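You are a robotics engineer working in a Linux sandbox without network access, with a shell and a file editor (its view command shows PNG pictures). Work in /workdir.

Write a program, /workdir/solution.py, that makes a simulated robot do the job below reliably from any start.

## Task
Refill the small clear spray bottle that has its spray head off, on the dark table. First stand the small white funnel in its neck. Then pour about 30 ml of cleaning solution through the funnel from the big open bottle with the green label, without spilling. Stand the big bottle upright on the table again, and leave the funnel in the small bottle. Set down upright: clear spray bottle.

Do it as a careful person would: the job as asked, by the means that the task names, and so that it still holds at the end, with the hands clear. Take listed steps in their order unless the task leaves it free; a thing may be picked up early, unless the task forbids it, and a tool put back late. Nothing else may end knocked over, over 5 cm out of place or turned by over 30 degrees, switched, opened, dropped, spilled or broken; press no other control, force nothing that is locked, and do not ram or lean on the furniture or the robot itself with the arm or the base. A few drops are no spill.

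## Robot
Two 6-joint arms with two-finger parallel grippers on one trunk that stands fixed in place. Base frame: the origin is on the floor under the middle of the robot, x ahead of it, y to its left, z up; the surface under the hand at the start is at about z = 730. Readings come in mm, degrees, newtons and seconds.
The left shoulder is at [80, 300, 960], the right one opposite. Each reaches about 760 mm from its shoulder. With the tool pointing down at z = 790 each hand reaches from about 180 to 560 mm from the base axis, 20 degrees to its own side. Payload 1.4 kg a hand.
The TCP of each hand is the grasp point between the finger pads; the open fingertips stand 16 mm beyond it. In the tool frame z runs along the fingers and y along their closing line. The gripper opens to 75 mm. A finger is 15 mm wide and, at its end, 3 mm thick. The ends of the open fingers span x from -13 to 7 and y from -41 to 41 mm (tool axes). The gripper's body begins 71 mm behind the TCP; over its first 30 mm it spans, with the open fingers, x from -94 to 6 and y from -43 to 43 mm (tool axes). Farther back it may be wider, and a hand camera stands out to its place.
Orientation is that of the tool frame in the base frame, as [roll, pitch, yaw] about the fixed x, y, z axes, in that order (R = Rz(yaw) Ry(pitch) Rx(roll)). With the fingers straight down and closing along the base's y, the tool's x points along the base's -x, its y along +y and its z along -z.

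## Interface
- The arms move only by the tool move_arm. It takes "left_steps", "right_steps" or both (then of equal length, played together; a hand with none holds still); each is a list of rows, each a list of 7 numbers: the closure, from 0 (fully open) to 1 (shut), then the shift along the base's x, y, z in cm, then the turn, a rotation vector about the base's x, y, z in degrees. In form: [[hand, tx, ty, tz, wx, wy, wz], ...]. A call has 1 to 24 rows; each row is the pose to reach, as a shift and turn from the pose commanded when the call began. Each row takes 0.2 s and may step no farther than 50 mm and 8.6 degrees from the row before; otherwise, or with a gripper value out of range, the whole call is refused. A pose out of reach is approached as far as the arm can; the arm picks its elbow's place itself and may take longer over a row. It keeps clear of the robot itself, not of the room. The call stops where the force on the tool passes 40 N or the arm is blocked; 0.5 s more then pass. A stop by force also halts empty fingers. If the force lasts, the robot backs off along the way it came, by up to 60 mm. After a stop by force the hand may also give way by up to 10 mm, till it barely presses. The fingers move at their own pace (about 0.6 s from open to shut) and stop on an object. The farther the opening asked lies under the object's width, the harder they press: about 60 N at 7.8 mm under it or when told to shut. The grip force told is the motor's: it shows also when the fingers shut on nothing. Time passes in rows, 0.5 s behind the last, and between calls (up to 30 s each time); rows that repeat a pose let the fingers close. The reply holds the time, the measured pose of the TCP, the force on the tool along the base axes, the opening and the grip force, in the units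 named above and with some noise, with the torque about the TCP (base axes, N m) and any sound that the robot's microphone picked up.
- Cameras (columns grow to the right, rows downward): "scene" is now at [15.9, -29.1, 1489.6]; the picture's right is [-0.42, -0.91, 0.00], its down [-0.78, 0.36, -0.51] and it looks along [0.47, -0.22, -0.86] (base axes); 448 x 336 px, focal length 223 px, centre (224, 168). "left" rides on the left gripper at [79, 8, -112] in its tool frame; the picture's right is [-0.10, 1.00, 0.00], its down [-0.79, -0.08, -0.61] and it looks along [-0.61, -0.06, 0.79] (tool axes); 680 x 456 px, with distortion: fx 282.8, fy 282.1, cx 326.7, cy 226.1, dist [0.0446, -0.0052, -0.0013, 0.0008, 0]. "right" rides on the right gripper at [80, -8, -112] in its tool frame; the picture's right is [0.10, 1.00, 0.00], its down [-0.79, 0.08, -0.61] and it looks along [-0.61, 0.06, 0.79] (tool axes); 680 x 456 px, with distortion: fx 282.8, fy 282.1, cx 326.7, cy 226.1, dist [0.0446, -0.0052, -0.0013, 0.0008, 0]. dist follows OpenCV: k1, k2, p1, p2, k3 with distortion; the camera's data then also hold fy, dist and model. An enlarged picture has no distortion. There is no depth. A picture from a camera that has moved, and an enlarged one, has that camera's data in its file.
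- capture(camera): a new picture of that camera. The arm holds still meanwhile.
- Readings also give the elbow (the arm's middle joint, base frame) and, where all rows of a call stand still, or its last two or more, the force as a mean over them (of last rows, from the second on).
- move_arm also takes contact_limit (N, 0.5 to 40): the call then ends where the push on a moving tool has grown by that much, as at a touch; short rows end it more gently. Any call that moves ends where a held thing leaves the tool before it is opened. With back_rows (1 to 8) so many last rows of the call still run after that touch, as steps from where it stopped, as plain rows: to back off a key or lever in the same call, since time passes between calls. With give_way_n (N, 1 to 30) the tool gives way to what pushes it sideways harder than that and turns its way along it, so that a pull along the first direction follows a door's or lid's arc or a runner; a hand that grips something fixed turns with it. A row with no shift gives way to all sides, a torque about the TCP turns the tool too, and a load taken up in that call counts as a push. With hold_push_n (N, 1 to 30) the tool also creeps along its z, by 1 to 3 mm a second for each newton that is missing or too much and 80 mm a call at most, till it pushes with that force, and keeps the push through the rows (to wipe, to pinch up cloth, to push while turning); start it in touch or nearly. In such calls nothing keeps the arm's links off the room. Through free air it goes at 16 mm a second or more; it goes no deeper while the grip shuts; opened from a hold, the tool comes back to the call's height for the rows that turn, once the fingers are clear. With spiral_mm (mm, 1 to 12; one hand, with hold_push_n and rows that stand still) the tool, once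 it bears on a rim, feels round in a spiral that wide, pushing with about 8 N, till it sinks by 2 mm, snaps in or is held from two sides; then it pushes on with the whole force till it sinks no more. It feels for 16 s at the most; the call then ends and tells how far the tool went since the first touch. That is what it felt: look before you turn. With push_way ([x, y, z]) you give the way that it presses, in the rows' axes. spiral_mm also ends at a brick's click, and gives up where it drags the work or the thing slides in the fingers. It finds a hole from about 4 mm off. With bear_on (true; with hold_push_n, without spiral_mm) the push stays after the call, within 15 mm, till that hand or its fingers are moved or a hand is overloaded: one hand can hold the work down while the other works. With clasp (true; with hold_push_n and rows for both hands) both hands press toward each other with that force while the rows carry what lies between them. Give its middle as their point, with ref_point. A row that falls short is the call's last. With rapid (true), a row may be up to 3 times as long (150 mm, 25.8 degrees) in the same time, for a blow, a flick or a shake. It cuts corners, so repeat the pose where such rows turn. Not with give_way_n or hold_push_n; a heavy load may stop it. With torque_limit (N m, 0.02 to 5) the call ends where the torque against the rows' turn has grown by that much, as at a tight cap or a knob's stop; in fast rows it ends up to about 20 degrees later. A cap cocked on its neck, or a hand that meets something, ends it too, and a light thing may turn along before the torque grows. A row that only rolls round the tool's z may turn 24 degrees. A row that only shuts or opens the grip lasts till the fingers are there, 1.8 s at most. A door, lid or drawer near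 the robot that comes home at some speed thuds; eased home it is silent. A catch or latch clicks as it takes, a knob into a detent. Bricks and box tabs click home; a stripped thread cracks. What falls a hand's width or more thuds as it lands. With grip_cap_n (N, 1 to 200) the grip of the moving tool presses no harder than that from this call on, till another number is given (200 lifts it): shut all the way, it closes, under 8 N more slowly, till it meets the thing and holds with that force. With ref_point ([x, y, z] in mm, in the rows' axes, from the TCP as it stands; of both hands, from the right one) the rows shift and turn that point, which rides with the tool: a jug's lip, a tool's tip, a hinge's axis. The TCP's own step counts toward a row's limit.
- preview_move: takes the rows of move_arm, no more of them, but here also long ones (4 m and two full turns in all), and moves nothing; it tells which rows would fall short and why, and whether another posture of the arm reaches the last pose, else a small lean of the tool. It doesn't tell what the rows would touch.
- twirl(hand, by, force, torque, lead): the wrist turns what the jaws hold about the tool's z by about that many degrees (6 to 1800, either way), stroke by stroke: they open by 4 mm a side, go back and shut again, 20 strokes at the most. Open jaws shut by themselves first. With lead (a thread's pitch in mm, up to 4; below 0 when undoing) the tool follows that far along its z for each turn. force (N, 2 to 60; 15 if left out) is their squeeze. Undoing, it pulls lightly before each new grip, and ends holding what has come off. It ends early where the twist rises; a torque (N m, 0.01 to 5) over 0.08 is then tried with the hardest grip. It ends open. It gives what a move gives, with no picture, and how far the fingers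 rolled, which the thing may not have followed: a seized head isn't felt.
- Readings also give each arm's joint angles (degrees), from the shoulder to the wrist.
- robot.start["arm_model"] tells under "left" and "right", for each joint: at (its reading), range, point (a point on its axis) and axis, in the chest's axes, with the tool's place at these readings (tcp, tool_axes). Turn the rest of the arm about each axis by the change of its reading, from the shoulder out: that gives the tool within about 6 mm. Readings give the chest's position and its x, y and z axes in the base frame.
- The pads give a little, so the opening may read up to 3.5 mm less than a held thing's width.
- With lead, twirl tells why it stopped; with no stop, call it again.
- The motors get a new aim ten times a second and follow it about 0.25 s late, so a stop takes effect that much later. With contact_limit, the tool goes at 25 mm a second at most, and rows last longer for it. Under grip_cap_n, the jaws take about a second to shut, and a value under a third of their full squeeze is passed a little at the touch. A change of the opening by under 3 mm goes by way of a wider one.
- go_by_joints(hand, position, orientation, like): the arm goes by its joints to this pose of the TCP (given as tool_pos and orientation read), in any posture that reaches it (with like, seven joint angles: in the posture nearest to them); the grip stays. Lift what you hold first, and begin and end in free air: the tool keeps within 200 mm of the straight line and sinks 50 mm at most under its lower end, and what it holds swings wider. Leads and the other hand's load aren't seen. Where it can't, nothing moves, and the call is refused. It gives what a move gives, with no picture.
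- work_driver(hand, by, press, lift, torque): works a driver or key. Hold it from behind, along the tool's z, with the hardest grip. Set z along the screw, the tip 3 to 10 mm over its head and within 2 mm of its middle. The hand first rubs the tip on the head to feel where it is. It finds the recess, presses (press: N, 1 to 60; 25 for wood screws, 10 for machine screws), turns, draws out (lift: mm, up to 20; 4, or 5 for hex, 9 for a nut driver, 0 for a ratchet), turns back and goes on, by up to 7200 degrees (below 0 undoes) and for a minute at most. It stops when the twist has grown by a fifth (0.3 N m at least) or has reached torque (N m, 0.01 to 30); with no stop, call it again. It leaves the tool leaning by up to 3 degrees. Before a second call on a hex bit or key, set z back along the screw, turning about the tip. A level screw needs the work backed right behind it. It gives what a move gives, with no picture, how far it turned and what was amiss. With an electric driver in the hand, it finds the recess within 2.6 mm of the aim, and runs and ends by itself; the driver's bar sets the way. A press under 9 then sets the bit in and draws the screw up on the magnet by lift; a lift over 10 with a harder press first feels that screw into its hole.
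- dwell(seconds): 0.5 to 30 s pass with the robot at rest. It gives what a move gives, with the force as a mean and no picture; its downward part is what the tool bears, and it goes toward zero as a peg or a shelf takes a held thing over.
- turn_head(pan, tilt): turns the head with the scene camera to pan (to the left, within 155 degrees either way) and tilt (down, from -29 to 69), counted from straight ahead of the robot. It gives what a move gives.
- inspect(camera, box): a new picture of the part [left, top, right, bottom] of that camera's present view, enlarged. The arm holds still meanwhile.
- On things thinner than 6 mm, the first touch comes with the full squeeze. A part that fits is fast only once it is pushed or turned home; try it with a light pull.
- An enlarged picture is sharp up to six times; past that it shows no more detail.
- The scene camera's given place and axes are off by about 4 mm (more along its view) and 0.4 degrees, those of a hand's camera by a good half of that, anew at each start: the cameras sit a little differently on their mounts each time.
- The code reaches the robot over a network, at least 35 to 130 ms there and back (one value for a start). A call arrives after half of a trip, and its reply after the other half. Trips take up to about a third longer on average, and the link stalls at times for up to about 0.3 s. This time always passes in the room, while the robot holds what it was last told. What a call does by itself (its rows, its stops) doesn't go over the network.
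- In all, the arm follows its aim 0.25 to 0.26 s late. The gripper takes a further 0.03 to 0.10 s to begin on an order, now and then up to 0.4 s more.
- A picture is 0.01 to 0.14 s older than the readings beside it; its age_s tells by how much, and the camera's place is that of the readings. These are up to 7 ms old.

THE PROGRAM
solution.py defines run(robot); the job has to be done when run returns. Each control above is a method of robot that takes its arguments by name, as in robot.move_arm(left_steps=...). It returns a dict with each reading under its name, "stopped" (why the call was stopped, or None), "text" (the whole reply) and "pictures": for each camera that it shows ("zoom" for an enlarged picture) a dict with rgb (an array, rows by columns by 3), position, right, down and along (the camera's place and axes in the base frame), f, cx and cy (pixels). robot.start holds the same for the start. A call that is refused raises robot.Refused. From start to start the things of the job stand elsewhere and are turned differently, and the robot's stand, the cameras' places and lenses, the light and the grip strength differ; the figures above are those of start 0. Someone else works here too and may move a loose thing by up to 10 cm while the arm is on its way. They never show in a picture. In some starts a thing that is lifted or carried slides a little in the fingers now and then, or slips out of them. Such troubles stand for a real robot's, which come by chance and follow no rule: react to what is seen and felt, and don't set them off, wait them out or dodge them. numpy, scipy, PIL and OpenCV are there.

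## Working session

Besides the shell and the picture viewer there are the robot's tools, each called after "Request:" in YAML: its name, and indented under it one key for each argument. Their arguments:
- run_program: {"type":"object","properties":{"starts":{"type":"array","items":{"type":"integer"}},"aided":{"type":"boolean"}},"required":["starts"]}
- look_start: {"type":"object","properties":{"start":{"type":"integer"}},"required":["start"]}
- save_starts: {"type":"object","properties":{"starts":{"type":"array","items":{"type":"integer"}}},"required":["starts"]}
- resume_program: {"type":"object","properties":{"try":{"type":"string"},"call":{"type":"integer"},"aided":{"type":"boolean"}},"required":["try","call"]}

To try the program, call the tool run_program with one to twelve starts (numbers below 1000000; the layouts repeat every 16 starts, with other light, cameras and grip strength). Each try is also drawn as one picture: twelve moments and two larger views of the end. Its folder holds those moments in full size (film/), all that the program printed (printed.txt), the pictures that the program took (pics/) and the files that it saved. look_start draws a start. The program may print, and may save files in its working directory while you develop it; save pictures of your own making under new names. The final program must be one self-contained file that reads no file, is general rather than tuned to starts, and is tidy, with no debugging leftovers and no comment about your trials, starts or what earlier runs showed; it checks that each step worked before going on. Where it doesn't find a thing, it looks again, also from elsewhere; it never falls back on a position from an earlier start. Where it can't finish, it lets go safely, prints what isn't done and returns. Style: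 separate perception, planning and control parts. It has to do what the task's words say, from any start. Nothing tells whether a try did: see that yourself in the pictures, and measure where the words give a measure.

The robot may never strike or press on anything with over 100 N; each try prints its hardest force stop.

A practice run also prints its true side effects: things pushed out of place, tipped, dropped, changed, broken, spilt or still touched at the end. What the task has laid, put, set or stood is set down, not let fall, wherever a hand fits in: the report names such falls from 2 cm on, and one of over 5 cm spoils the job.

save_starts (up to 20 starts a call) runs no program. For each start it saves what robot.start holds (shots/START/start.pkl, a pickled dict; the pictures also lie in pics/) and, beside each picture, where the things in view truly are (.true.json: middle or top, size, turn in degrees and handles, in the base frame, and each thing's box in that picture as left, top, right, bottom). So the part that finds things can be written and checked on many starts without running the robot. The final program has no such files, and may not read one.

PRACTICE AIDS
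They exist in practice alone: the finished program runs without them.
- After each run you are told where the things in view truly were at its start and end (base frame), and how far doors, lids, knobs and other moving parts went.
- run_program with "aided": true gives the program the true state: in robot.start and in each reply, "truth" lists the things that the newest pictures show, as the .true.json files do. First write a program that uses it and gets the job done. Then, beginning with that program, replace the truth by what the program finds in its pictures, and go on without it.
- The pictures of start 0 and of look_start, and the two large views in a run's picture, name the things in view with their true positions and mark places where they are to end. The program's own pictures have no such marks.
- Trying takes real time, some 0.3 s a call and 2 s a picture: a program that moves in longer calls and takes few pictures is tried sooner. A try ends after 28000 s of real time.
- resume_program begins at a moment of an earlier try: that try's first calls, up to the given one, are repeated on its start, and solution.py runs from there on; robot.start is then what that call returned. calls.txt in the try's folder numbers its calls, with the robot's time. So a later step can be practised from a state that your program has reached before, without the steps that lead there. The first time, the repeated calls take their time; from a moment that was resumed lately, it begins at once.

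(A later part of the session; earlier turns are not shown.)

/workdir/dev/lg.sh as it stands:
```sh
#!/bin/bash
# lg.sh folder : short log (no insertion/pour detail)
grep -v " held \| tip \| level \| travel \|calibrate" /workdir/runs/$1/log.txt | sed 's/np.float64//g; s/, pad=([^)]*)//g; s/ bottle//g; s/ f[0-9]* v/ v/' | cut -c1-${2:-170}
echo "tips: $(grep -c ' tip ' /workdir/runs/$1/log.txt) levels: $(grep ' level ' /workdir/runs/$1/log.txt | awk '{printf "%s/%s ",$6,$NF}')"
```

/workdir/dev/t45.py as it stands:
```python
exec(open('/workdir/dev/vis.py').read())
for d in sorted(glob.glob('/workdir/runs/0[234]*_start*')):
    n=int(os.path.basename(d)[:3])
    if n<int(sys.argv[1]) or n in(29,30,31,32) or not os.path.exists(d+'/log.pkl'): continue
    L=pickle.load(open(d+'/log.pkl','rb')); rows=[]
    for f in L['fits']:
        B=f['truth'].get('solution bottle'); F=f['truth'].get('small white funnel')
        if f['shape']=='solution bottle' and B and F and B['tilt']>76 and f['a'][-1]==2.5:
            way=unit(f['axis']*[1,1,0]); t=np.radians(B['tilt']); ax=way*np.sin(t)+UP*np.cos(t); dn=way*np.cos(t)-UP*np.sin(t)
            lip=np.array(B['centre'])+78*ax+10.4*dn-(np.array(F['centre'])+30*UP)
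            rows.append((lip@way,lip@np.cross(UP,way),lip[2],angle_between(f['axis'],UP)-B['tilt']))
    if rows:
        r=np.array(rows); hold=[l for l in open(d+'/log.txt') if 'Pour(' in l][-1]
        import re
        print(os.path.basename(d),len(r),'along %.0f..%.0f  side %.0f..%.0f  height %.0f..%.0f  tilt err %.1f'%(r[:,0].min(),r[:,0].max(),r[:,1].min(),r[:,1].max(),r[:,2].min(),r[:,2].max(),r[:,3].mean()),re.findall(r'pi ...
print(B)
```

Request:
run_program:
  starts: [128,129,130,131,132,133,134,135]
  aided: true

```text
start 128: the program ran to its end; ended at 225 s after 168 calls; force stops 0; side effects: none; picture: runs/038_start128/film.png
truly, at the start (base frame, mm): small white funnel middle [412.0, -72.0, 760.0], turned 173.0 degrees; white-topped spray bottle middle [318.0, -72.0, 777.0], turned -176.0 degrees; solution bottle middle [583.0, -88.0, 808.0], turned 130.0 degrees; dark table top [600.0, 292.0, 730.0], turned 180.0 degrees; pink spray button middle [419.0, -181.0, 837.0], slid to -0.0 (shut 0.0, open 5.0); pink spray head middle [419.0, -181.0, 805.0], turned -140.0 degrees; white spray button middle [280.0, -197.0, 740.0], slid to -0.0 (shut 0.0, open 5.0); white spray head middle [309.0, -184.0, 740.0], turned 115.0 degrees; purple spray button middle [476.0, -173.0, 837.0], slid to -0.0 (shut 0.0, open 5.0); dip tube of the white head middle [356.0, -164.0, 736.0], turned to 0.1 degrees (shut -32.0, open 32.0); purple spray head middle [476.0, -173.0, 805.0], turned -30.0 degrees; pink-topped spray bottle middle [419.0, -181.0, 776.0], turned -140.0 degrees; dip tube of the pink head middle [422.0, -179.0, 756.0], turned to -0.1 degrees (shut -32.0, open 32.0); purple-topped spray bottle middle [476.0, -173.0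, 776.0], turned -30.0 degrees; dip tube of the purple head middle [472.0, -175.0, 756.0], turned to -0.1 degrees (shut -32.0, open 32.0); blue spray button middle [470.0, 650.0, 837.0], slid to -0.0 (shut 0.0, open 5.0)
truly, at the end (base frame, mm): small white funnel middle [318.0, -72.0, 828.0], turned -174.0 degrees; white-topped spray bottle middle [318.0, -72.0, 777.0], turned -176.0 degrees; solution bottle middle [584.0, -87.0, 808.0], turned 125.0 degrees; dark table top [600.0, 292.0, 730.0], turned 180.0 degrees; pink spray button middle [419.0, -181.0, 837.0], slid to -0.0 (shut 0.0, open 5.0); pink spray head middle [419.0, -181.0, 805.0], turned -140.0 degrees; white spray head middle [309.0, -184.0, 740.0], turned 115.0 degrees; purple spray button middle [476.0, -173.0, 837.0], slid to -0.0 (shut 0.0, open 5.0); purple spray head middle [476.0, -173.0, 805.0], turned -30.0 degrees; pink-topped spray bottle middle [419.0, -181.0, 776.0], turned -140.0 degrees; dip tube of the white head middle [356.0, -164.0, 736.0], turned to 0.1 degrees (shut -32.0, open 32.0); dip tube of the pink head middle [422.0, -179.0, 756.0], turned to -0.1 degrees (shut -32.0, open 32.0); purple-topped spray bottle middle [476.0, -173.0, 776.0], turned -30.0 degrees; dip tube of the purple head middle [472.0, -175.0, 756.0], turned to -0.1 degrees (shut -32.0, open 32.0)
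truly, parts that move: pink spray button slides from 0 (shut) to 5 (open) mm: -0 at the start, -0 to -0 on the way, -0 at the end; white spray button slides from 0 (shut) to 5 (open) mm: -0 at the start, -0 to -0 on the way, -0 at the end; purple spray button slides from 0 (shut) to 5 (open) mm: -0 at the start, -0 to -0 on the way, -0 at the end; dip tube of the white head turns from -32 (shut) to 32 (open) degrees: 0.1 at the start, 0.1 to 0.1 on the way, 0.1 at the end; dip tube of the pink head turns from -32 (shut) to 32 (open) degrees: -0.1 at the start, -0.1 to -0.1 on the way, -0.1 at the end; dip tube of the purple head turns from -32 (shut) to 32 (open) degrees: -0.1 at the start, -0.1 to -0.1 on the way, -0.1 at the end; blue spray button slides from 0 (shut) to 5 (open) mm: -0 at the start, -0 to -0 on the way, -0 at the end; flip lid of the solution bottle turns from 0 (shut) to 150 (open) degrees: -0 at the start, -0 to -0 on the way, -0 at the end
Done: the funnel stands in the spray bottle, which holds about 28 ml.
real 898 cpu 90

start 129: the program ran to its end; ended at 276 s after 193 calls; force stops 0; side effects: none; picture: runs/038_start129/film.png
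truly, at the start (base frame, mm): small white funnel middle [311.0, -199.0, 760.0], turned 94.0 degrees; white-topped spray bottle middle [403.0, -244.0, 777.0], turned -152.0 degrees; solution bottle middle [678.0, -285.0, 808.0], turned -49.0 degrees; dark table top [600.0, 192.0, 730.0], turned -180.0 degrees; pink spray button middle [497.0, -281.0, 837.0], slid to -0.0 (shut 0.0, open 5.0); pink spray head middle [497.0, -281.0, 805.0], turned -140.0 degrees; white spray head middle [415.0, -320.0, 740.0], turned -71.0 degrees; white spray button middle [385.0, -331.0, 741.0], slid to -0.0 (shut 0.0, open 5.0); pink-topped spray bottle middle [497.0, -281.0, 776.0], turned -140.0 degrees; dip tube of the white head middle [464.0, -306.0, 737.0], turned to 0.0 degrees (shut -32.0, open 32.0); purple spray button middle [554.0, -273.0, 837.0], slid to -0.0 (shut 0.0, open 5.0); dip tube of the pink head middle [500.0, -279.0, 756.0], turned to -0.1 degrees (shut -32.0, open 32.0); purple spray head middle [554.0, -273.0, 805.0], turned -30.0 degrees; purple-topped spray bottle middle [554.0, -273.0, 776.0], turned -30.0 degrees; blue spray head middle [470.0, 550.0, 805.0], turned 0.0 degrees; blue-topped spray bottle middle [470.0, 550.0, 776.0], turned 0.0 degrees
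truly, at the end (base frame, mm): small white funnel middle [403.0, -244.0, 828.0], turned 58.0 degrees; white-topped spray bottle middle [403.0, -244.0, 777.0], turned -152.0 degrees; solution bottle middle [678.0, -286.0, 808.0], turned -49.0 degrees; dark table top [600.0, 192.0, 730.0], turned -180.0 degrees; pink spray button middle [497.0, -281.0, 837.0], slid to -0.0 (shut 0.0, open 5.0); pink spray head middle [497.0, -281.0, 805.0], turned -140.0 degrees; white spray button middle [385.0, -331.0, 741.0], slid to -0.0 (shut 0.0, open 5.0); white spray head middle [415.0, -320.0, 740.0], turned -71.0 degrees; purple spray button middle [554.0, -273.0, 837.0], slid to -0.0 (shut 0.0, open 5.0); pink-topped spray bottle middle [497.0, -281.0, 776.0], turned -140.0 degrees; dip tube of the white head middle [464.0, -306.0, 737.0], turned to 0.0 degrees (shut -32.0, open 32.0); purple spray head middle [554.0, -273.0, 805.0], turned -30.0 degrees; dip tube of the pink head middle [500.0, -279.0, 756.0], turned to -0.1 degrees (shut -32.0, open 32.0); blue spray head middle [470.0, 550.0, 805.0], turned 0.0 degrees
truly, parts that move: pink spray button slides from 0 (shut) to 5 (open) mm: -0 at the start, -0 to -0 on the way, -0 at the end; white spray button slides from 0 (shut) to 5 (open) mm: -0 at the start, -0 to -0 on the way, -0 at the end; dip tube of the white head turns from -32 (shut) to 32 (open) degrees: 0 at the start, 0 to 0 on the way, 0 at the end; purple spray button slides from 0 (shut) to 5 (open) mm: -0 at the start, -0 to -0 on the way, -0 at the end; dip tube of the pink head turns from -32 (shut) to 32 (open) degrees: -0.1 at the start, -0.1 to -0.1 on the way, -0.1 at the end; flip lid of the solution bottle turns from 0 (shut) to 150 (open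) degrees: -0 at the start, -0 to -0 on the way, -0 at the end; dip tube of the purple head turns from -32 (shut) to 32 (open) degrees: -0.1 at the start, -0.1 to -0.1 on the way, -0.1 at the end
Trouble: the funnel isn't where it was.
Done: the funnel stands in the spray bottle, which holds about 28 ml.
real 1085 cpu 131

start 130: the program ran to its end; ended at 251 s after 191 calls; force stops 0; side effects: none; picture: runs/038_start130/film.png
truly, at the start (base frame, mm): small white funnel middle [274.0, 26.0, 760.0], turned -159.0 degrees; white-topped spray bottle middle [422.0, -76.0, 777.0], turned -60.0 degrees; solution bottle middle [780.0, -278.0, 808.0], turned -113.0 degrees; dark table top [600.0, 242.0, 730.0], turned 180.0 degrees; pink spray button middle [533.0, -151.0, 837.0], slid to -0.0 (shut 0.0, open 5.0); white spray button middle [427.0, -219.0, 740.0], slid to -0.0 (shut 0.0, open 5.0); pink spray head middle [533.0, -151.0, 805.0], turned -140.0 degrees; white spray head middle [457.0, -208.0, 740.0], turned 111.0 degrees; pink-topped spray bottle middle [533.0, -151.0, 776.0], turned -140.0 degrees; purple spray button middle [589.0, -142.0, 837.0], slid to -0.0 (shut 0.0, open 5.0); dip tube of the white head middle [504.0, -188.0, 736.0], turned to 0.4 degrees (shut -32.0, open 32.0); purple spray head middle [589.0, -142.0, 805.0], turned -30.0 degrees; dip tube of the pink head middle [536.0, -149.0, 756.0], turned to -0.1 degrees (shut -32.0, open 32.0); blue spray button middle [470.0, 600.0, 837.0], slid to -0.0 (shut 0.0, open 5.0); blue spray head middle [470.0, 600.0, 805.0], turned 0.0 degrees; purple-topped spray bottle middle [589.0, -142.0, 776.0], turned -30.0 degrees
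truly, at the end (base frame, mm): small white funnel middle [422.0, -76.0, 828.0], turned 154.0 degrees; white-topped spray bottle middle [422.0, -76.0, 777.0], turned -60.0 degrees; solution bottle middle [748.0, -278.0, 808.0], turned -107.0 degrees; dark table top [600.0, 242.0, 730.0], turned 180.0 degrees; white spray button middle [427.0, -219.0, 740.0], slid to -0.0 (shut 0.0, open 5.0); white spray head middle [457.0, -208.0, 740.0], turned 111.0 degrees; pink spray button middle [533.0, -151.0, 837.0], slid to -0.0 (shut 0.0, open 5.0); pink spray head middle [533.0, -151.0, 805.0], turned -140.0 degrees
truly, parts that move: pink spray button slides from 0 (shut) to 5 (open) mm: -0 at the start, -0 to -0 on the way, -0 at the end; white spray button slides from 0 (shut) to 5 (open) mm: -0 at the start, -0 to -0 on the way, -0 at the end; purple spray button slides from 0 (shut) to 5 (open) mm: -0 at the start, -0 to -0 on the way, -0 at the end; dip tube of the white head turns from -32 (shut) to 32 (open) degrees: 0.4 at the start, 0.4 to 0.4 on the way, 0.4 at the end; dip tube of the pink head turns from -32 (shut) to 32 (open) degrees: -0.1 at the start, -0.1 to -0.1 on the way, -0.1 at the end; blue spray button slides from 0 (shut) to 5 (open) mm: -0 at the start, -0 to -0 on the way, -0 at the end; dip tube of the purple head turns from -32 (shut) to 32 (open) degrees: -0.1 at the start, -0.1 to -0.1 on the way, -0.1 at the end; flip lid of the solution bottle turns from 0 (shut) to 150 (open) degrees: -0 at the start, -0 to -0 on the way, -0 at the end
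Done: the funnel stands in the spray bottle, which holds about 29 ml.
real 1029 cpu 83

start 131: the program ran to its end; ended at 340 s after 235 calls; force stops 0; side effects: solution bottle was dropped, not set down; picture: runs/038_start131/film.png
truly, at the start (base frame, mm): small white funnel middle [362.0, 208.0, 760.0], turned 26.0 degrees; white-topped spray bottle middle [451.0, 3.0, 777.0], turned 51.0 degrees; solution bottle middle [476.0, 317.0, 808.0], turned 151.0 degrees; dark table top [253.0, 595.0, 730.0], turned -135.0 degrees; pink spray button middle [450.0, 124.0, 837.0], slid to -0.0 (shut 0.0, open 5.0); purple spray button middle [485.0, 170.0, 837.0], slid to -0.0 (shut 0.0, open 5.0); pink spray head middle [450.0, 124.0, 805.0], turned -95.0 degrees; purple spray head middle [485.0, 170.0, 805.0], turned 15.0 degrees; white spray button middle [366.0, 41.0, 740.0], slid to -0.0 (shut 0.0, open 5.0); white spray head middle [378.0, 70.0, 740.0], turned -22.0 degrees; pink-topped spray bottle middle [450.0, 124.0, 776.0], turned -95.0 degrees; purple-topped spray bottle middle [485.0, 170.0, 776.0], turned 15.0 degrees; dip tube of the white head middle [399.0, 117.0, 737.0], turned to 0.3 degrees (shut -32.0, open 32.0); dip tube of the pink head middle [451.0, 127.0, 756.0], turned to -0.1 degrees (shut -32.0, open 32.0); dip tube of the purple head middle [483.0, 166.0, 756.0], turned to -0.1 degrees (shut -32.0, open 32.0)
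truly, at the end (base frame, mm): small white funnel middle [451.0, 3.0, 828.0], turned -2.0 degrees; white-topped spray bottle middle [451.0, 3.0, 777.0], turned 51.0 degrees; solution bottle middle [419.0, 290.0, 808.0], turned 153.0 degrees; dark table top [253.0, 595.0, 730.0], turned -135.0 degrees; pink spray button middle [450.0, 124.0, 837.0], slid to -0.0 (shut 0.0, open 5.0); purple spray button middle [485.0, 170.0, 837.0], slid to -0.0 (shut 0.0, open 5.0); pink spray head middle [450.0, 124.0, 805.0], turned -95.0 degrees; purple spray head middle [485.0, 170.0, 805.0], turned 15.0 degrees; pink-topped spray bottle middle [450.0, 124.0, 776.0], turned -95.0 degrees; dip tube of the white head middle [399.0, 117.0, 737.0], turned to 0.3 degrees (shut -32.0, open 32.0); purple-topped spray bottle middle [485.0, 170.0, 776.0], turned 15.0 degrees; dip tube of the pink head middle [451.0, 127.0, 756.0], turned to -0.1 degrees (shut -32.0, open 32.0); dip tube of the purple head middle [483.0, 166.0, 756.0], turned to -0.1 degrees (shut -32.0, open 32.0)
truly, parts that move: pink spray button slides from 0 (shut) to 5 (open) mm: -0 at the start, -0 to -0 on the way, -0 at the end; purple spray button slides from 0 (shut) to 5 (open) mm: -0 at the start, -0 to -0 on the way, -0 at the end; white spray button slides from 0 (shut) to 5 (open) mm: -0 at the start, -0 to -0 on the way, -0 at the end; dip tube of the white head turns from -32 (shut) to 32 (open) degrees: 0.3 at the start, 0.3 to 0.3 on the way, 0.3 at the end; dip tube of the pink head turns from -32 (shut) to 32 (open) degrees: -0.1 at the start, -0.1 to -0.1 on the way, -0.1 at the end; dip tube of the purple head turns from -32 (shut) to 32 (open) degrees: -0.1 at the start, -0.1 to -0.1 on the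 way, -0.1 at the end; flip lid of the solution bottle turns from 0 (shut) to 150 (open) degrees: -0 at the start, -0 to -0 on the way, -0 at the end
   [86 move_arm] stopped in row 6 (left hand): the held thing left the tool; the commanded pose is now the measured one ['stopped in row 6 (left hand): the held thing left the tool; the commanded pose is now the measured one']
Trouble: stopped in row 6 (left hand): the held thing left the tool; the commanded pose is now the measured one.
The solution bottle has slipped out of the fingers.
   [116 move_arm] stopped in row 7 (left hand): the held thing left the tool; the commanded pose is now the measured one ['stopped in row 7 (left hand): the held thing left the tool; the commanded pose is now the measured one']
Trouble: stopped in row 7 (left hand): the held thing left the tool; the commanded pose is now the measured one.
The solution bottle has slipped out of the fingers.
Done: the funnel stands in the spray bottle, which holds about 32 ml.
real 1156 cpu 114

start 132: the program ran to its end; ended at 381 s after 238 calls; force stops 0; side effects: none; picture: runs/038_start132/film.png
truly, at the start (base frame, mm): small white funnel middle [348.0, -4.0, 760.0], turned 159.0 degrees; white-topped spray bottle middle [494.0, -319.0, 777.0], turned -149.0 degrees; solution bottle middle [787.0, -275.0, 808.0], turned -52.0 degrees; dark table top [600.0, 192.0, 730.0], turned 180.0 degrees; white spray button middle [420.0, -278.0, 740.0], slid to -0.0 (shut 0.0, open 5.0); pink spray button middle [533.0, -227.0, 837.0], slid to -0.0 (shut 0.0, open 5.0); white spray head middle [449.0, -268.0, 740.0], turned -70.0 degrees; pink spray head middle [533.0, -227.0, 805.0], turned -140.0 degrees; blue spray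 button middle [470.0, 550.0, 837.0], slid to -0.0 (shut 0.0, open 5.0); blue spray head middle [470.0, 550.0, 805.0], turned 0.0 degrees; dip tube of the white head middle [499.0, -254.0, 739.0], turned to 0.1 degrees (shut -32.0, open 32.0); pink-topped spray bottle middle [533.0, -227.0, 776.0], turned -140.0 degrees; purple spray button middle [589.0, -218.0, 837.0], slid to -0.0 (shut 0.0, open 5.0); purple spray head middle [589.0, -218.0, 805.0], turned -30.0 degrees; dip tube of the pink head middle [536.0, -225.0, 756.0], turned to -0.1 degrees (shut -32.0, open 32.0); blue-topped spray bottle middle [470.0, 550.0, 776.0], turned 0.0 degrees
truly, at the end (base frame, mm): small white funnel middle [494.0, -319.0, 828.0], turned -14.0 degrees; white-topped spray bottle middle [494.0, -319.0, 777.0], turned -149.0 degrees; solution bottle middle [786.0, -276.0, 808.0], turned -52.0 degrees; dark table top [600.0, 192.0, 730.0], turned 180.0 degrees; white spray button middle [420.0, -278.0, 740.0], slid to -0.0 (shut 0.0, open 5.0); pink spray button middle [533.0, -227.0, 837.0], slid to -0.0 (shut 0.0, open 5.0); white spray head middle [449.0, -268.0, 740.0], turned -70.0 degrees; pink spray head middle [533.0, -227.0, 805.0], turned -140.0 degrees; blue spray button middle [470.0, 550.0, 837.0], slid to -0.0 (shut 0.0, open 5.0); blue spray head middle [470.0, 550.0, 805.0], turned 0.0 degrees; dip tube of the white head middle [499.0, -254.0, 739.0], turned to 0.1 degrees (shut -32.0, open 32.0)
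truly, parts that move: white spray button slides from 0 (shut) to 5 (open) mm: -0 at the start, -0 to -0 on the way, -0 at the end; pink spray button slides from 0 (shut) to 5 (open) mm: -0 at the start, -0 to -0 on the way, -0 at the end; blue spray button slides from 0 (shut) to 5 (open) mm: -0 at the start, -0 to -0 on the way, -0 at the end; dip tube of the white head turns from -32 (shut) to 32 (open) degrees: 0.1 at the start, 0.1 to 0.1 on the way, 0.1 at the end; purple spray button slides from 0 (shut) to 5 (open) mm: -0 at the start, -0 to -0 on the way, -0 at the end; dip tube of the pink head turns from -32 (shut) to 32 (open) degrees: -0.1 at the start, -0.1 to -0.1 on the way, -0.1 at the end; dip tube of the purple head turns from -32 (shut) to 32 (open) degrees: -0.1 at the start, -0.1 to -0.1 on the way, -0.1 at the end; flip lid of the solution bottle turns from 0 (shut) to 150 (open) degrees: -0 at the start, -0 to -0 on the way, -0 at the end
Trouble: the funnel isn't where it was.
Done: the funnel stands in the spray bottle, which holds about 31 ml.
real 1267 cpu 169

start 133: the program ran to its end; ended at 229 s after 173 calls; force stops 0; side effects: none; picture: runs/038_start133/film.png
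truly, at the start (base frame, mm): small white funnel middle [404.0, -175.0, 760.0], turned 34.0 degrees; white-topped spray bottle middle [468.0, -337.0, 777.0], turned -92.0 degrees; solution bottle middle [686.0, -351.0, 808.0], turned 37.0 degrees; dark table top [600.0, 192.0, 730.0], turned -180.0 degrees; pink spray button middle [452.0, -281.0, 837.0], slid to -0.0 (shut 0.0, open 5.0); pink spray head middle [452.0, -281.0, 805.0], turned -140.0 degrees; white spray button middle [319.0, -286.0, 740.0], slid to -0.0 (shut 0.0, open 5.0); white spray head middle [347.0, -272.0, 740.0], turned 116.0 degrees; purple spray button middle [509.0, -273.0, 837.0], slid to -0.0 (shut 0.0, open 5.0); pink-topped spray bottle middle [452.0, -281.0, 776.0], turned -140.0 degrees; purple spray head middle [509.0, -273.0, 805.0], turned -30.0 degrees; dip tube of the white head middle [393.0, -251.0, 736.0], turned to 0.1 degrees (shut -32.0, open 32.0); dip tube of the pink head middle [455.0, -279.0, 756.0], turned to -0.1 degrees (shut -32.0, open 32.0); blue spray button middle [470.0, 550.0, 837.0], slid to -0.0 (shut 0.0, open 5.0); blue spray head middle [470.0, 550.0, 805.0], turned 0.0 degrees; purple-topped spray bottle middle [509.0, -273.0, 776.0], turned -30.0 degrees
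truly, at the end (base frame, mm): small white funnel middle [468.0, -337.0, 828.0], turned -29.0 degrees; white-topped spray bottle middle [468.0, -337.0, 777.0], turned -92.0 degrees; solution bottle middle [688.0, -350.0, 808.0], turned 37.0 degrees; dark table top [600.0, 192.0, 730.0], turned -180.0 degrees; pink spray button middle [452.0, -281.0, 837.0], slid to -0.0 (shut 0.0, open 5.0); pink spray head middle [452.0, -281.0, 805.0], turned -140.0 degrees; white spray head middle [347.0, -272.0, 740.0], turned 116.0 degrees; purple spray button middle [509.0, -273.0, 837.0], slid to -0.0 (shut 0.0, open 5.0); purple spray head middle [509.0, -273.0, 805.0], turned -30.0 degrees; pink-topped spray bottle middle [452.0, -281.0, 776.0], turned -140.0 degrees; dip tube of the white head middle [393.0, -251.0, 736.0], turned to 0.1 degrees (shut -32.0, open 32.0); dip tube of the pink head middle [455.0, -279.0, 756.0], turned to -0.1 degrees (shut -32.0, open 32.0); purple-topped spray bottle middle [509.0, -273.0, 776.0], turned -30.0 degrees; blue spray button middle [470.0, 550.0, 837.0], slid to -0.0 (shut 0.0, open 5.0); dip tube of the purple head middle [505.0, -274.0, 756.0], turned to -0.1 degrees (shut -32.0, open 32.0); blue spray head middle [470.0, 550.0, 805.0], turned 0.0 degrees
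truly, parts that move: pink spray button slides from 0 (shut) to 5 (open) mm: -0 at the start, -0 to -0 on the way, -0 at the end; white spray button slides from 0 (shut) to 5 (open) mm: -0 at the start, -0 to -0 on the way, -0 at the end; purple spray button slides from 0 (shut) to 5 (open) mm: -0 at the start, -0 to -0 on the way, -0 at the end; dip tube of the white head turns from -32 (shut) to 32 (open) degrees: 0.1 at the start, 0.1 to 0.1 on the way, 0.1 at the end; dip tube of the pink head turns from -32 (shut) to 32 (open) degrees: -0.1 at the start, -0.1 to -0.1 on the way, -0.1 at the end; blue spray button slides from 0 (shut) to 5 (open) mm: -0 at the start, -0 to -0 on the way, -0 at the end; dip tube of the purple head turns from -32 (shut) to 32 (open) degrees: -0.1 at the start, -0.1 to -0.1 on the way, -0.1 at the end
Done: the funnel stands in the spray bottle, which holds about 28 ml.
real 954 cpu 93

start 134: the program ran to its end; ended at 505 s after 408 calls; force stops 0; side effects: none; picture: runs/038_start134/film.png
truly, at the start (base frame, mm): small white funnel middle [288.0, -67.0, 760.0], turned -94.0 degrees; white-topped spray bottle middle [242.0, -213.0, 777.0], turned -39.0 degrees; solution bottle middle [680.0, -210.0, 808.0], turned -148.0 degrees; dark table top [600.0, 292.0, 730.0], turned -180.0 degrees; pink spray button middle [423.0, -181.0, 837.0], slid to -0.0 (shut 0.0, open 5.0); pink spray head middle [423.0, -181.0, 805.0], turned -140.0 degrees; purple spray button middle [480.0, -173.0, 837.0], slid to -0.0 (shut 0.0, open 5.0); purple spray head middle [480.0, -173.0, 805.0], turned -30.0 degrees; pink-topped spray bottle middle [423.0, -181.0, 776.0], turned -140.0 degrees; dip tube of the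 pink head middle [426.0, -179.0, 756.0], turned to -0.1 degrees (shut -32.0, open 32.0); purple-topped spray bottle middle [480.0, -173.0, 776.0], turned -30.0 degrees; dip tube of the purple head middle [476.0, -174.0, 756.0], turned to -0.1 degrees (shut -32.0, open 32.0); white spray button middle [176.0, -115.0, 740.0], slid to -0.0 (shut 0.0, open 5.0); blue spray button middle [470.0, 650.0, 837.0], slid to -0.0 (shut 0.0, open 5.0); blue spray head middle [470.0, 650.0, 805.0], turned 0.0 degrees
truly, at the end (base frame, mm): small white funnel middle [242.0, -213.0, 828.0], turned -173.0 degrees; white-topped spray bottle middle [242.0, -213.0, 777.0], turned -39.0 degrees; solution bottle middle [683.0, -207.0, 808.0], turned -156.0 degrees; dark table top [600.0, 292.0, 730.0], turned -180.0 degrees; pink spray button middle [423.0, -181.0, 837.0], slid to -0.0 (shut 0.0, open 5.0); pink spray head middle [423.0, -181.0, 805.0], turned -140.0 degrees; purple spray button middle [480.0, -173.0, 837.0], slid to -0.0 (shut 0.0, open 5.0); purple spray head middle [480.0, -173.0, 805.0], turned -30.0 degrees; pink-topped spray bottle middle [423.0, -181.0, 776.0], turned -140.0 degrees; dip tube of the pink head middle [426.0, -179.0, 756.0], turned to -0.1 degrees (shut -32.0, open 32.0); purple-topped spray bottle middle [480.0, -173.0, 776.0], turned -30.0 degrees; dip tube of the purple head middle [476.0, -174.0, 756.0], turned to -0.1 degrees (shut -32.0, open 32.0)
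truly, parts that move: pink spray button slides from 0 (shut) to 5 (open) mm: -0 at the start, -0 to -0 on the way, -0 at the end; purple spray button slides from 0 (shut) to 5 (open) mm: -0 at the start, -0 to -0 on the way, -0 at the end; dip tube of the pink head turns from -32 (shut) to 32 (open) degrees: -0.1 at the start, -0.1 to -0.1 on the way, -0.1 at the end; dip tube of the purple head turns from -32 (shut) to 32 (open) degrees: -0.1 at the start, -0.1 to -0.1 on the way, -0.1 at the end; white spray button slides from 0 (shut) to 5 (open) mm: -0 at the start, -0 to -0 on the way, -0 at the end; blue spray button slides from 0 (shut) to 5 (open) mm: -0 at the start, -0 to -0 on the way, -0 at the end; flip lid of the solution bottle turns from 0 (shut) to 150 (open) degrees: -0 at the start, -0 to -0 on the way, -0 at the end; dip tube of the white head turns from -32 (shut) to 32 (open) degrees: 0.3 at the start, 0.3 to 0.3 on the way, 0.3 at the end
Trouble: too little runs out of the solution bottle.
Done: the funnel stands in the spray bottle, which holds about 64 ml.
real 2089 cpu 138

start 135: the program ran to its end; ended at 232 s after 164 calls; force stops 0; side effects: none; picture: runs/038_start135/film.png
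truly, at the start (base frame, mm): small white funnel middle [263.0, 68.0, 760.0], turned 58.0 degrees; white-topped spray bottle middle [399.0, -62.0, 777.0], turned 127.0 degrees; solution bottle middle [675.0, -236.0, 808.0], turned -28.0 degrees; dark table top [650.0, 242.0, 730.0], turned -180.0 degrees; pink spray head middle [464.0, -231.0, 805.0], turned -140.0 degrees; white spray head middle [396.0, -312.0, 740.0], turned -77.0 degrees; dip tube of the white head middle [445.0, -300.0, 744.0], turned to -0.3 degrees (shut -32.0, open 32.0); white spray button middle [365.0, -319.0, 740.0], slid to -0.0 (shut 0.0, open 5.0); pink-topped spray bottle middle [464.0, -231.0, 776.0], turned -140.0 degrees; purple spray button middle [521.0, -223.0, 837.0], slid to -0.0 (shut 0.0, open 5.0); purple spray head middle [521.0, -223.0, 805.0], turned -30.0 degrees; dip tube of the pink head middle [467.0, -229.0, 756.0], turned to -0.1 degrees (shut -32.0, open 32.0); purple-topped spray bottle middle [521.0, -223.0, 776.0], turned -30.0 degrees; dip tube of the purple head middle [517.0, -224.0, 756.0], turned to -0.1 degrees (shut -32.0, open 32.0); blue spray button middle [520.0, 600.0, 837.0], slid to -0.0 (shut 0.0, open 5.0); blue spray head middle [520.0, 600.0, 805.0], turned 0.0 degrees
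truly, at the end (base frame, mm): small white funnel middle [399.0, -62.0, 828.0], turned 12.0 degrees; white-topped spray bottle middle [399.0, -62.0, 777.0], turned 127.0 degrees; solution bottle middle [675.0, -233.0, 808.0], turned -26.0 degrees; dark table top [650.0, 242.0, 730.0], turned -180.0 degrees; pink spray button middle [464.0, -231.0, 837.0], slid to -0.0 (shut 0.0, open 5.0); pink spray head middle [464.0, -231.0, 805.0], turned -140.0 degrees; white spray button middle [365.0, -319.0, 740.0], slid to -0.0 (shut 0.0, open 5.0); white spray head middle [396.0, -312.0, 740.0], turned -77.0 degrees; purple spray button middle [521.0, -223.0, 837.0], slid to -0.0 (shut 0.0, open 5.0); pink-topped spray bottle middle [464.0, -231.0, 776.0], turned -140.0 degrees; purple spray head middle [521.0, -223.0, 805.0], turned -30.0 degrees; dip tube of the white head middle [445.0, -300.0, 744.0], turned to -0.3 degrees (shut -32.0, open 32.0); dip tube of the pink head middle [467.0, -229.0, 756.0], turned to -0.1 degrees (shut -32.0, open 32.0); purple-topped spray bottle middle [521.0, -223.0, 776.0], turned -30.0 degrees
truly, parts that move: dip tube of the white head turns from -32 (shut) to 32 (open) degrees: -0.3 at the start, -0.3 to -0.3 on the way, -0.3 at the end; white spray button slides from 0 (shut) to 5 (open) mm: -0 at the start, -0 to -0 on the way, -0 at the end; purple spray button slides from 0 (shut) to 5 (open) mm: -0 at the start, -0 to -0 on the way, -0 at the end; dip tube of the pink head turns from -32 (shut) to 32 (open) degrees: -0.1 at the start, -0.1 to -0.1 on the way, -0.1 at the end; dip tube of the purple head turns from -32 (shut) to 32 (open) degrees: -0.1 at the start, -0.1 to -0.1 on the way, -0.1 at the end; blue spray button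 slides from 0 (shut) to 5 (open) mm: -0 at the start, -0 to -0 on the way, -0 at the end; pink spray button slides from 0 (shut) to 5 (open) mm: -0 at the start, -0 to -0 on the way, -0 at the end; flip lid of the solution bottle turns from 0 (shut) to 150 (open) degrees: -0 at the start, -0 to -0 on the way, -0 at the end
Done: the funnel stands in the spray bottle, which holds about 29 ml.
real 922 cpu 77
```

```bash
cd /workdir; dev/lg.sh 038_start131 190; grep " held " runs/038_start131/log.txt | grep " B\[" | head -12 | cut -c1-170; python3 dev/t45.py 38 | cut -c1-150
```

```text
  7.6 #11 v2 survey [('solution', [476.0, 323.0]), ('spray', [454.0, 6.0]), ('capped', [487.0, 174.0]), ('capped', [452.0, 128.0]), ('funnel', [363.0, 212.0])]
  7.6 #11 v2 plan ['right', '25 Grip(yaw=(60), pitch=55, height=57.0)', '28 45']
 32.3 #16 v4 sight right funnel [358.9 201.  729.4] [2.7 0.6] s1.00 m0.96 F[362, 208, 760] t0
 34.6 #18 v5 sight right funnel [361.7 202.  730.7] [2.8 0.7] s1.00 m0.96 F[362, 208, 760] t0
 36.4 #20 v6 sight right funnel [363.1 202.9 731.5] [2.6 0.7] s1.00 m0.92 F[362, 208, 760] t0
 38.1 #22 v7 sight right funnel [363.4 203.2 732.5] [2.8 0.8] s1.00 m0.94 F[362, 208, 760] t0
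 43.9 #26 v8    go err [-1.4 -3.5 -9.5] [-0.8  0.6 -0. ]
 45.7 #27 v8    go err [ 0.2 -1.4 -7.9] [-0.9  0.4 -0.2]
 85.0 #65 v23 survey [('solution', [476.0, 322.0]), ('spray with the funnel', [454.0, 6.0]), ('capped', [487.0, 174.0]), ('capped', [452.0, 128.0])]
 85.0 #65 v23 plan ['left', '21 Grip(yaw=(10), pitch=25, height=78)', '26 Pour(yaw=(15), skew=28)', '23 (Pose(p=array([ 343.3, -173.7,  970.2]), R=array([[-0.4, -0.9,  0.3],\n       [-0.7,  
113.0 #69 v25 sight right spray with the funnel [440.8  -7.2 719.8] [ 3.8 -0. ] s1.00 m0.93 (rigid 0.27 cone 0.89 body 0.93) S[451, 3, 777] t0
116.5 #71 v26 sight left solution [480.7 306.6 737.2] [-0.6  2.4] s1.00 m0.76 B[476, 317, 808] t0
120.1 #73 v27 sight left solution [479.8 312.9 737.4] [-1.   1.4] s0.66 m0.73 B[476, 317, 808] t0
122.1 #75 v28 sight left solution [479.2 314.  737.6] [-1.   1.4] s0.82 m0.71 B[476, 317, 808] t0
124.1 #77 v29 sight left solution [478.6 316.6 737.2] [-1.5  1.3] s0.90 m0.74 B[476, 317, 808] t0
125.9 #79 v30 sight left solution [477.5 318.  736.7] [-1.4  1.2] s0.73 m0.87 B[476, 317, 808] t0
127.2 #81 v31 sight left solution [477.6 318.3 737.2] [-1.5  1.1] s0.75 m0.85 B[476, 317, 808] t0
The solution has slipped out of the fingers.
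147.2 #98 v34 survey [('solution', [472.0, 324.0]), ('spray with the funnel', [454.0, 6.0]), ('capped', [487.0, 174.0]), ('capped', [452.0, 128.0])]
147.2 #98 v34 plan ['left', '21 Grip(yaw=(-15), pitch=25, height=78)', '26 Pour(yaw=(15), skew=28)', '18 (Pose(p=array([ 325.9, -203.6,  911.7]), R=array([[-0.4, -0.9,  0.3],\n       [-0.8, 
168.2 #100 v35 sight right spray with the funnel [445.7  -7.7 718.8] [ 3.7 -0.3] s1.00 m0.93 (rigid 0.27 cone 0.89 body 0.93) S[451, 3, 777] t0
171.7 #102 v36 sight left solution [478.3 316.6 743.8] [-1.7  0.9] s1.00 m0.73 B[472, 319, 808] t0
175.8 #104 v37 sight left solution [477.8 314.6 740.3] [-4.1  1.6] s0.63 m0.63 B[472, 319, 808] t0
178.0 #106 v38 sight left solution [471.1 318.4 738.8] [-1.4  0.3] s0.79 m0.76 B[472, 319, 808] t0
179.9 #108 v39 sight left solution [471.6 318.3 739.1] [-1.2  0.3] s0.88 m0.76 B[472, 319, 808] t0
181.6 #110 v40 sight left solution [471.4 319.3 737.9] [-1.5  0.5] s0.73 m0.83 B[472, 319, 808] t0
The solution has slipped out of the fingers.
203.2 #128 v43 survey [('solution', [430.0, 300.0]), ('spray with the funnel', [454.0, 6.0]), ('capped', [487.0, 174.0]), ('capped', [452.0, 128.0])]
203.2 #128 v43 plan ['right', '21 Grip(yaw=(60), pitch=25, height=78)', '24 Pour(yaw=(-15), skew=-28)', '21 (Pose(p=array([273.5, 305.4, 940.3]), R=array([[-0.3,  0.9,  0.4],\n       [ 0.6, 
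227.9 #130 v44 sight left spray with the funnel [467.4   4.  753. ] [-1.9  0. ] s1.00 m0.85 (rigid 0.85 cone 0.63 body 0.60) S[451, 3, 777] t0
236.1 #133 v45 sight right solution [429.4 287.  725. ] [ 2.5 -0.4] s1.00 m0.78 B[429, 295, 808] t0
239.7 #135 v46 sight right solution [424.9 291.7 726.3] [4.4 0.6] s0.63 m0.76 B[429, 295, 808] t0
241.6 #137 v47 sight right solution [425.2 293.9 728. ] [4.7 1.1] s0.83 m0.73 B[429, 295, 808] t0
243.6 #139 v48 sight right solution [425.6 295.3 730.1] [4.2 0.5] s0.88 m0.72 B[429, 295, 808] t0
245.6 #141 v49 sight right solution [425.6 295.8 730.1] [4.1 0.2] s0.75 m0.89 B[429, 295, 808] t0
250.9 #145 v50    go err [ -3.   -3.8 -17.9] [-1.1  1.   0.1]
269.2 #156 v55    go err [5.6 3.1 3.1] [ 0.6 -0.7 -0. ]
270.8 #158 v56 rim [450.8  -4.5 855.1] [2.9 1.1] F[451, 3, 828] t2 centre-rim [-74.7  22.   36.1]
270.8 #159 v57 sight left spray with the funnel [467.6   4.2 753.8] [-2.2  0.6] s1.00 m0.86 (rigid 0.86 cone 0.66 body 0.73) S[451, 3, 777] t0
303.5 #214 v92 move origin 16 (array([ -6. , -10.4,   0. ]), 0)
315.6 #218 v93    go err [-2.   3.4  7.7] [ 1.2 -0.  -0.1]
339.4 #235 v96 survey [('solution', [419.0, 294.0]), ('capped', [487.0, 174.0]), ('capped', [452.0, 128.0]), ('spray with the funnel', [453.0, 6.0])]
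Done: the funnel stands in the spray, which holds about 32 ml.
tips: 13 levels: 0.0/t71 0.0/t72 0.0/t73 0.0/t74 0.0/t75 0.0/t76 0.0/t77 0.0/t78 0.0/t79 0.0/t80 7.5/t81 13.75/t82 18.0/t82 21.5/t82 25.75/t82 32.5/t83 35.0/t75 
130.3 #84 f178 v32 held [-3.8  0.3 -2.6] [-51.1   0.4 -25.8] s0.47 m0.95 open 62.1 46.8 | at [473.7 319.9 815.4] t3.4 B[476, 318, 808] t0
184.7 #113 f235 v41 held [ 0.   0.4 -3.3] [-51.6   0.7 -25. ] s0.48 m0.95 open 61.5 46.9 | at [468.5 320.2 815.9] t2.6 B[472, 319, 808] t0
248.8 #144 f298 v50 held [-4.  -0.  -1.1] [-51.    0.3 -26.1] s0.47 m0.96 open 63.3 46.7 | at [430.8 294.7 808.7] t3.5 B[429, 296, 808] t0
255.1 #148 f301 v51 held [-4. -0. -1.] [-51.1   0.2 -26. ] s0.47 m0.95 open 63.3 46.5 | at [408.1 253.  953. ] t3.5 B[403, 258, 951] t0
262.1 #151 f304 v52 held [-4.9  0.4  0.6] [-50.3   0.4 -27.4] s0.47 m0.82 open 63.5 45.6 | at [421.   92.8 913.3] t57.1 B[415, 97, 911] t54
265.6 #154 f322 v54 held [-4.7  0.5  0.5] [-50.1   0.4 -27.7] s0.47 m0.85 open 63.5 45.8 | at [417.5  80.6 913. ] t62.7 B[412, 85, 911] t60
270.8 #158 f334 v56 held [-4.1  0.4  0.6] [-49.9   0.2 -28.2] s0.46 m0.76 open 63.5 46.3 | at [375.8  17.5 891.2] t71.6 B[371, 21, 889] t69
273.2 #162 f346 v59 held [-4.1  0.4  0.4] [-49.8   0.3 -28.4] s0.46 m0.82 open 63.5 45.8 | at [372.1  15.2 887.2] t73.9 B[367, 19, 885] t71
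274.4 #165 f349 v61 held [-4.1  0.5  0.2] [-49.8   0.4 -28.3] s0.45 m0.83 open 63.5 45.6 | at [374.1  15.4 888.5] t74.6 B[369, 19, 886] t72
275.9 #168 f352 v63 held [-4.2  0.5  0.1] [-49.9   0.4 -28.2] s0.45 m0.84 open 63.5 46.9 | at [375.1  16.6 888.9] t75.4 B[370, 20, 886] t73
277.4 #171 f355 v65 held [-4.2  0.4  0.2] [-49.8   0.4 -28.3] s0.45 m0.88 open 63.5 46.1 | at [376.3  15.6 889.1] t76.4 B[371, 19, 887] t74
278.8 #174 f358 v67 held [-4.3  0.3  0.6] [-50.    0.3 -27.9] s0.47 m0.89 open 63.5 46.3 | at [376.2  16.2 888.6] t78.0 B[371, 20, 886] t75
038_start128 8 along 1..3  side 1..3  height 32..37  tilt err -0.7 [('33', '74')] ['-15']
038_start129 8 along -2..-0  side -1..0  height 33..37  tilt err 2.5 [('25', '100')] ['-15']
038_start130 9 along 5..7  side 3..4  height 32..40  tilt err 2.2 [('17', '108')] ['-15']
038_start131 10 along -3..-2  side -5..-3  height 31..36  tilt err 2.6 [('25', '78')] ['-28']
038_start132 9 along -3..-1  side 1..2  height 35..40  tilt err 0.9 [('17', '108')] ['-15']
038_start133 8 along -5..-3  side 0..1  height 31..36  tilt err 0.5 [('25', '78')] ['-28']
038_start134 43 along -8..-2  side 0..4  height 28..36  tilt err -1.3 [('33', '74')] ['15']
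038_start135 8 along -3..-1  side 5..6  height 37..41  tilt err -2.6 [('33', '74')] ['-15']
{'name': 'solution bottle', 'centre': [675.0, -233.0, 808.0], 'size': [64.0, 64.0, 156.0], 'yaw': -26.0, 'tilt': 0, 'foot_top_z': [730.0, 885.0]}
```

```bash
cd /workdir && dev/lg.sh 038_start134 190
```

```text
  6.4 #10 v2 survey [('solution', [675.0, -203.0]), ('funnel', [286.0, -59.0]), ('spray', [237.0, -205.0]), ('capped', [476.0, -165.0]), ('capped', [419.0, -173.0])]
  6.4 #10 v2 plan ['right', '24 Grip(yaw=(60), pitch=80, height=57.0)', '27 0']
 35.0 #14 v4 sight right funnel [289.9 -70.5 731.1] [0.6 1.7] s1.00 m0.91 F[288, -67, 760] t0
 37.5 #16 v5 sight right funnel [291.6 -70.3 730.6] [0.4 1.5] s1.00 m0.86 F[288, -67, 760] t0
 39.6 #18 v6 sight right funnel [291.3 -69.4 730.7] [0.4 1.5] s1.00 m0.87 F[288, -67, 760] t0
 41.4 #20 v7 sight right funnel [290.3 -67.8 730.6] [0.3 1.6] s1.00 m0.87 F[288, -67, 760] t0
 89.4 #65 v24 survey [('solution', [675.0, -203.0]), ('capped', [476.0, -165.0]), ('spray with the funnel', [238.0, -205.0]), ('capped', [419.0, -173.0])]
 89.4 #65 v24 plan ['right', '26 Grip(yaw=(10), pitch=33, height=74)', '21 Pour(yaw=(90), skew=15)', '27 (Pose(p=array([229. ,  31.7, 938.2]), R=array([[-0. ,  1. ,  0. ],\n       [ 0.7,  0.
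121.4 #68 v25 sight left spray with the funnel [ 239.6 -199.   717.4] [-0.  -1.5] s1.00 m0.87 (rigid 0.24 cone 0.87 body 0.76) S[242, -213, 777] t0
126.1 #70 v26 sight right solution [ 679.2 -210.6  725.5] [0.  2.3] s1.00 m0.74 B[680, -210, 808] t0
129.7 #72 v27 sight right solution [ 677.6 -214.7  727. ] [2.6 2.6] s0.66 m0.78 B[680, -210, 808] t0
131.7 #74 v28 sight right solution [ 679.5 -214.9  727.3] [1.9 2.6] s0.83 m0.69 B[680, -210, 808] t0
133.8 #76 v29 sight right solution [ 681.5 -214.1  727.9] [1.  2.5] s0.93 m0.77 B[680, -210, 808] t0
135.7 #78 v30 sight right solution [ 684.3 -212.6  727.4] [-1.1  1.7] s0.57 m0.83 B[680, -210, 808] t0
137.3 #80 v31 sight right solution [ 683.7 -212.   727.8] [-0.   1.8] s0.64 m0.80 B[680, -210, 808] t0
142.7 #84 v32    go err [ -0.4  -0.7 -11.5] [-0.1  0.7  0.1]
164.0 #97 v38 rim [ 241.7 -216.2  857.9] [0.8 2.6] F[242, -213, 828] t3 centre-rim [ -2.1 -76.2  35.4]
164.0 #98 v39 sight left spray with the funnel [ 239.5 -198.2  717.8] [ 0.1 -1. ] s1.00 m0.85 (rigid 0.70 cone 0.80 body 0.85) S[242, -213, 777] t0
Trouble: too little runs out of the solution.
306.1 #261 v139 move origin 28 (array([0., 0., 0.]), 0)
341.1 #282 v143 survey [('solution', [679.0, -202.0]), ('capped', [476.0, -165.0]), ('capped', [419.0, -173.0]), ('spray with the funnel', [237.0, -205.0])]
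341.1 #282 v143 plan ['right', '26 Grip(yaw=(10), pitch=33, height=74)', '17 Pour(yaw=(120), skew=15)', '25 (Pose(p=array([228.2, 120.5, 985.2]), R=array([[-0. ,  1. ,  0. ],\n       [ 0.7, 
369.5 #285 v144 sight left spray with the funnel [ 231.4 -196.   719.6] [ 0.5 -0.2] s1.00 m0.88 (rigid 0.88 cone 0.55 body 0.74) S[242, -213, 777] t0
375.1 #287 v145 sight right solution [ 683.6 -210.2  725.9] [-0.   2.3] s1.00 m0.73 B[684, -209, 808] t0
378.6 #289 v146 sight right solution [ 680.9 -214.2  726.1] [2.8 2.6] s0.65 m0.75 B[684, -209, 808] t0
380.8 #291 v147 sight right solution [ 685.2 -214.3  727.4] [1.4 2.5] s0.85 m0.73 B[684, -209, 808] t0
382.9 #293 v148 sight right solution [ 685.4 -213.5  728.6] [1.4 2.5] s0.82 m0.71 B[684, -209, 808] t0
384.9 #295 v149 sight right solution [ 685.7 -212.4  728.7] [-0.1  2.6] s0.56 m0.84 B[684, -209, 808] t0
386.5 #297 v150 sight right solution [ 685.5 -209.3  729.4] [-0.   2.7] s0.54 m0.85 B[684, -209, 808] t0
387.9 #299 v151 sight right solution [ 685.5 -209.4  729.6] [0.8 2.6] s0.67 m0.87 B[684, -209, 808] t0
389.4 #301 v152 sight right solution [ 685.3 -209.1  729.4] [0.5 2.3] s0.60 m0.84 B[684, -209, 808] t0
419.5 #318 v159 rim [ 244.1 -215.9  858. ] [0.2 2.5] F[242, -213, 828] t2 centre-rim [ 39.6 -68.3  33.3]
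419.5 #319 v160 sight left spray with the funnel [ 232.2 -198.9  718.1] [ 0.6 -0.6] s1.00 m0.93 (rigid 0.76 cone 0.66 body 0.93) S[242, -213, 777] t0
463.3 #386 v203 move origin 28 (array([0., 0., 0.]), 0)
481.0 #391 v204    go err [ 1.9 -0.3 10.5] [ 0.3 -0.9 -0.2]
483.3 #393 v205    go err [3.6 2.  8.1] [ 0.2 -1.   0.2]
490.6 #397 v205    go err [ -4.7   0.5 -13. ] [-0.5  2.   0.3]
503.8 #408 v207 survey [('solution', [678.0, -200.0]), ('capped', [476.0, -165.0]), ('capped', [419.0, -173.0]), ('spray with the funnel', [237.0, -205.0])]
Done: the funnel stands in the spray, which holds about 64 ml.
tips: 14 levels: 0.0/t75 0.0/t76 0.0/t77 0.0/t78 0.0/t78 5.25/t80 12.25/t74 12.5/t76 12.75/t77 12.75/t77 12.75/t78 12.0/t79 12.75/t79 14.0/t80 16.75/t80 21.25/t81 28.25/t72 28.25/t68 28.25/t75 28.25/t75 28.25/t76 28.25/t77 28.25/t77 28.0/t78 28.0/t79 28.0/t80 28.0/t70 28.0/t75 28.0/t76 28.0/t77 28.0/t77 28.0/t78 28.0/t79 28.0/t79 28.0/t69 28.75/t68 28.5/t74 28.5/t74 28.5/t75 28.5/t76 28.5/t76 28.5/t77 28.5/t67 28.5/t74 28.5/t62 0.0/t73 0.0/t73 0.0/t74 0.0/t75 0.0/t75 0.0/t76 0.0/t77 0.0/t77 0.0/t78 0.0/t79 0.0/t80 0.0/t80 0.0/t81 0.0/t82 0.0/t82 0.0/t83 -6.0/t84 -6.0/t85 -6.0/t85 59.0/t86 66.0/t78 
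```

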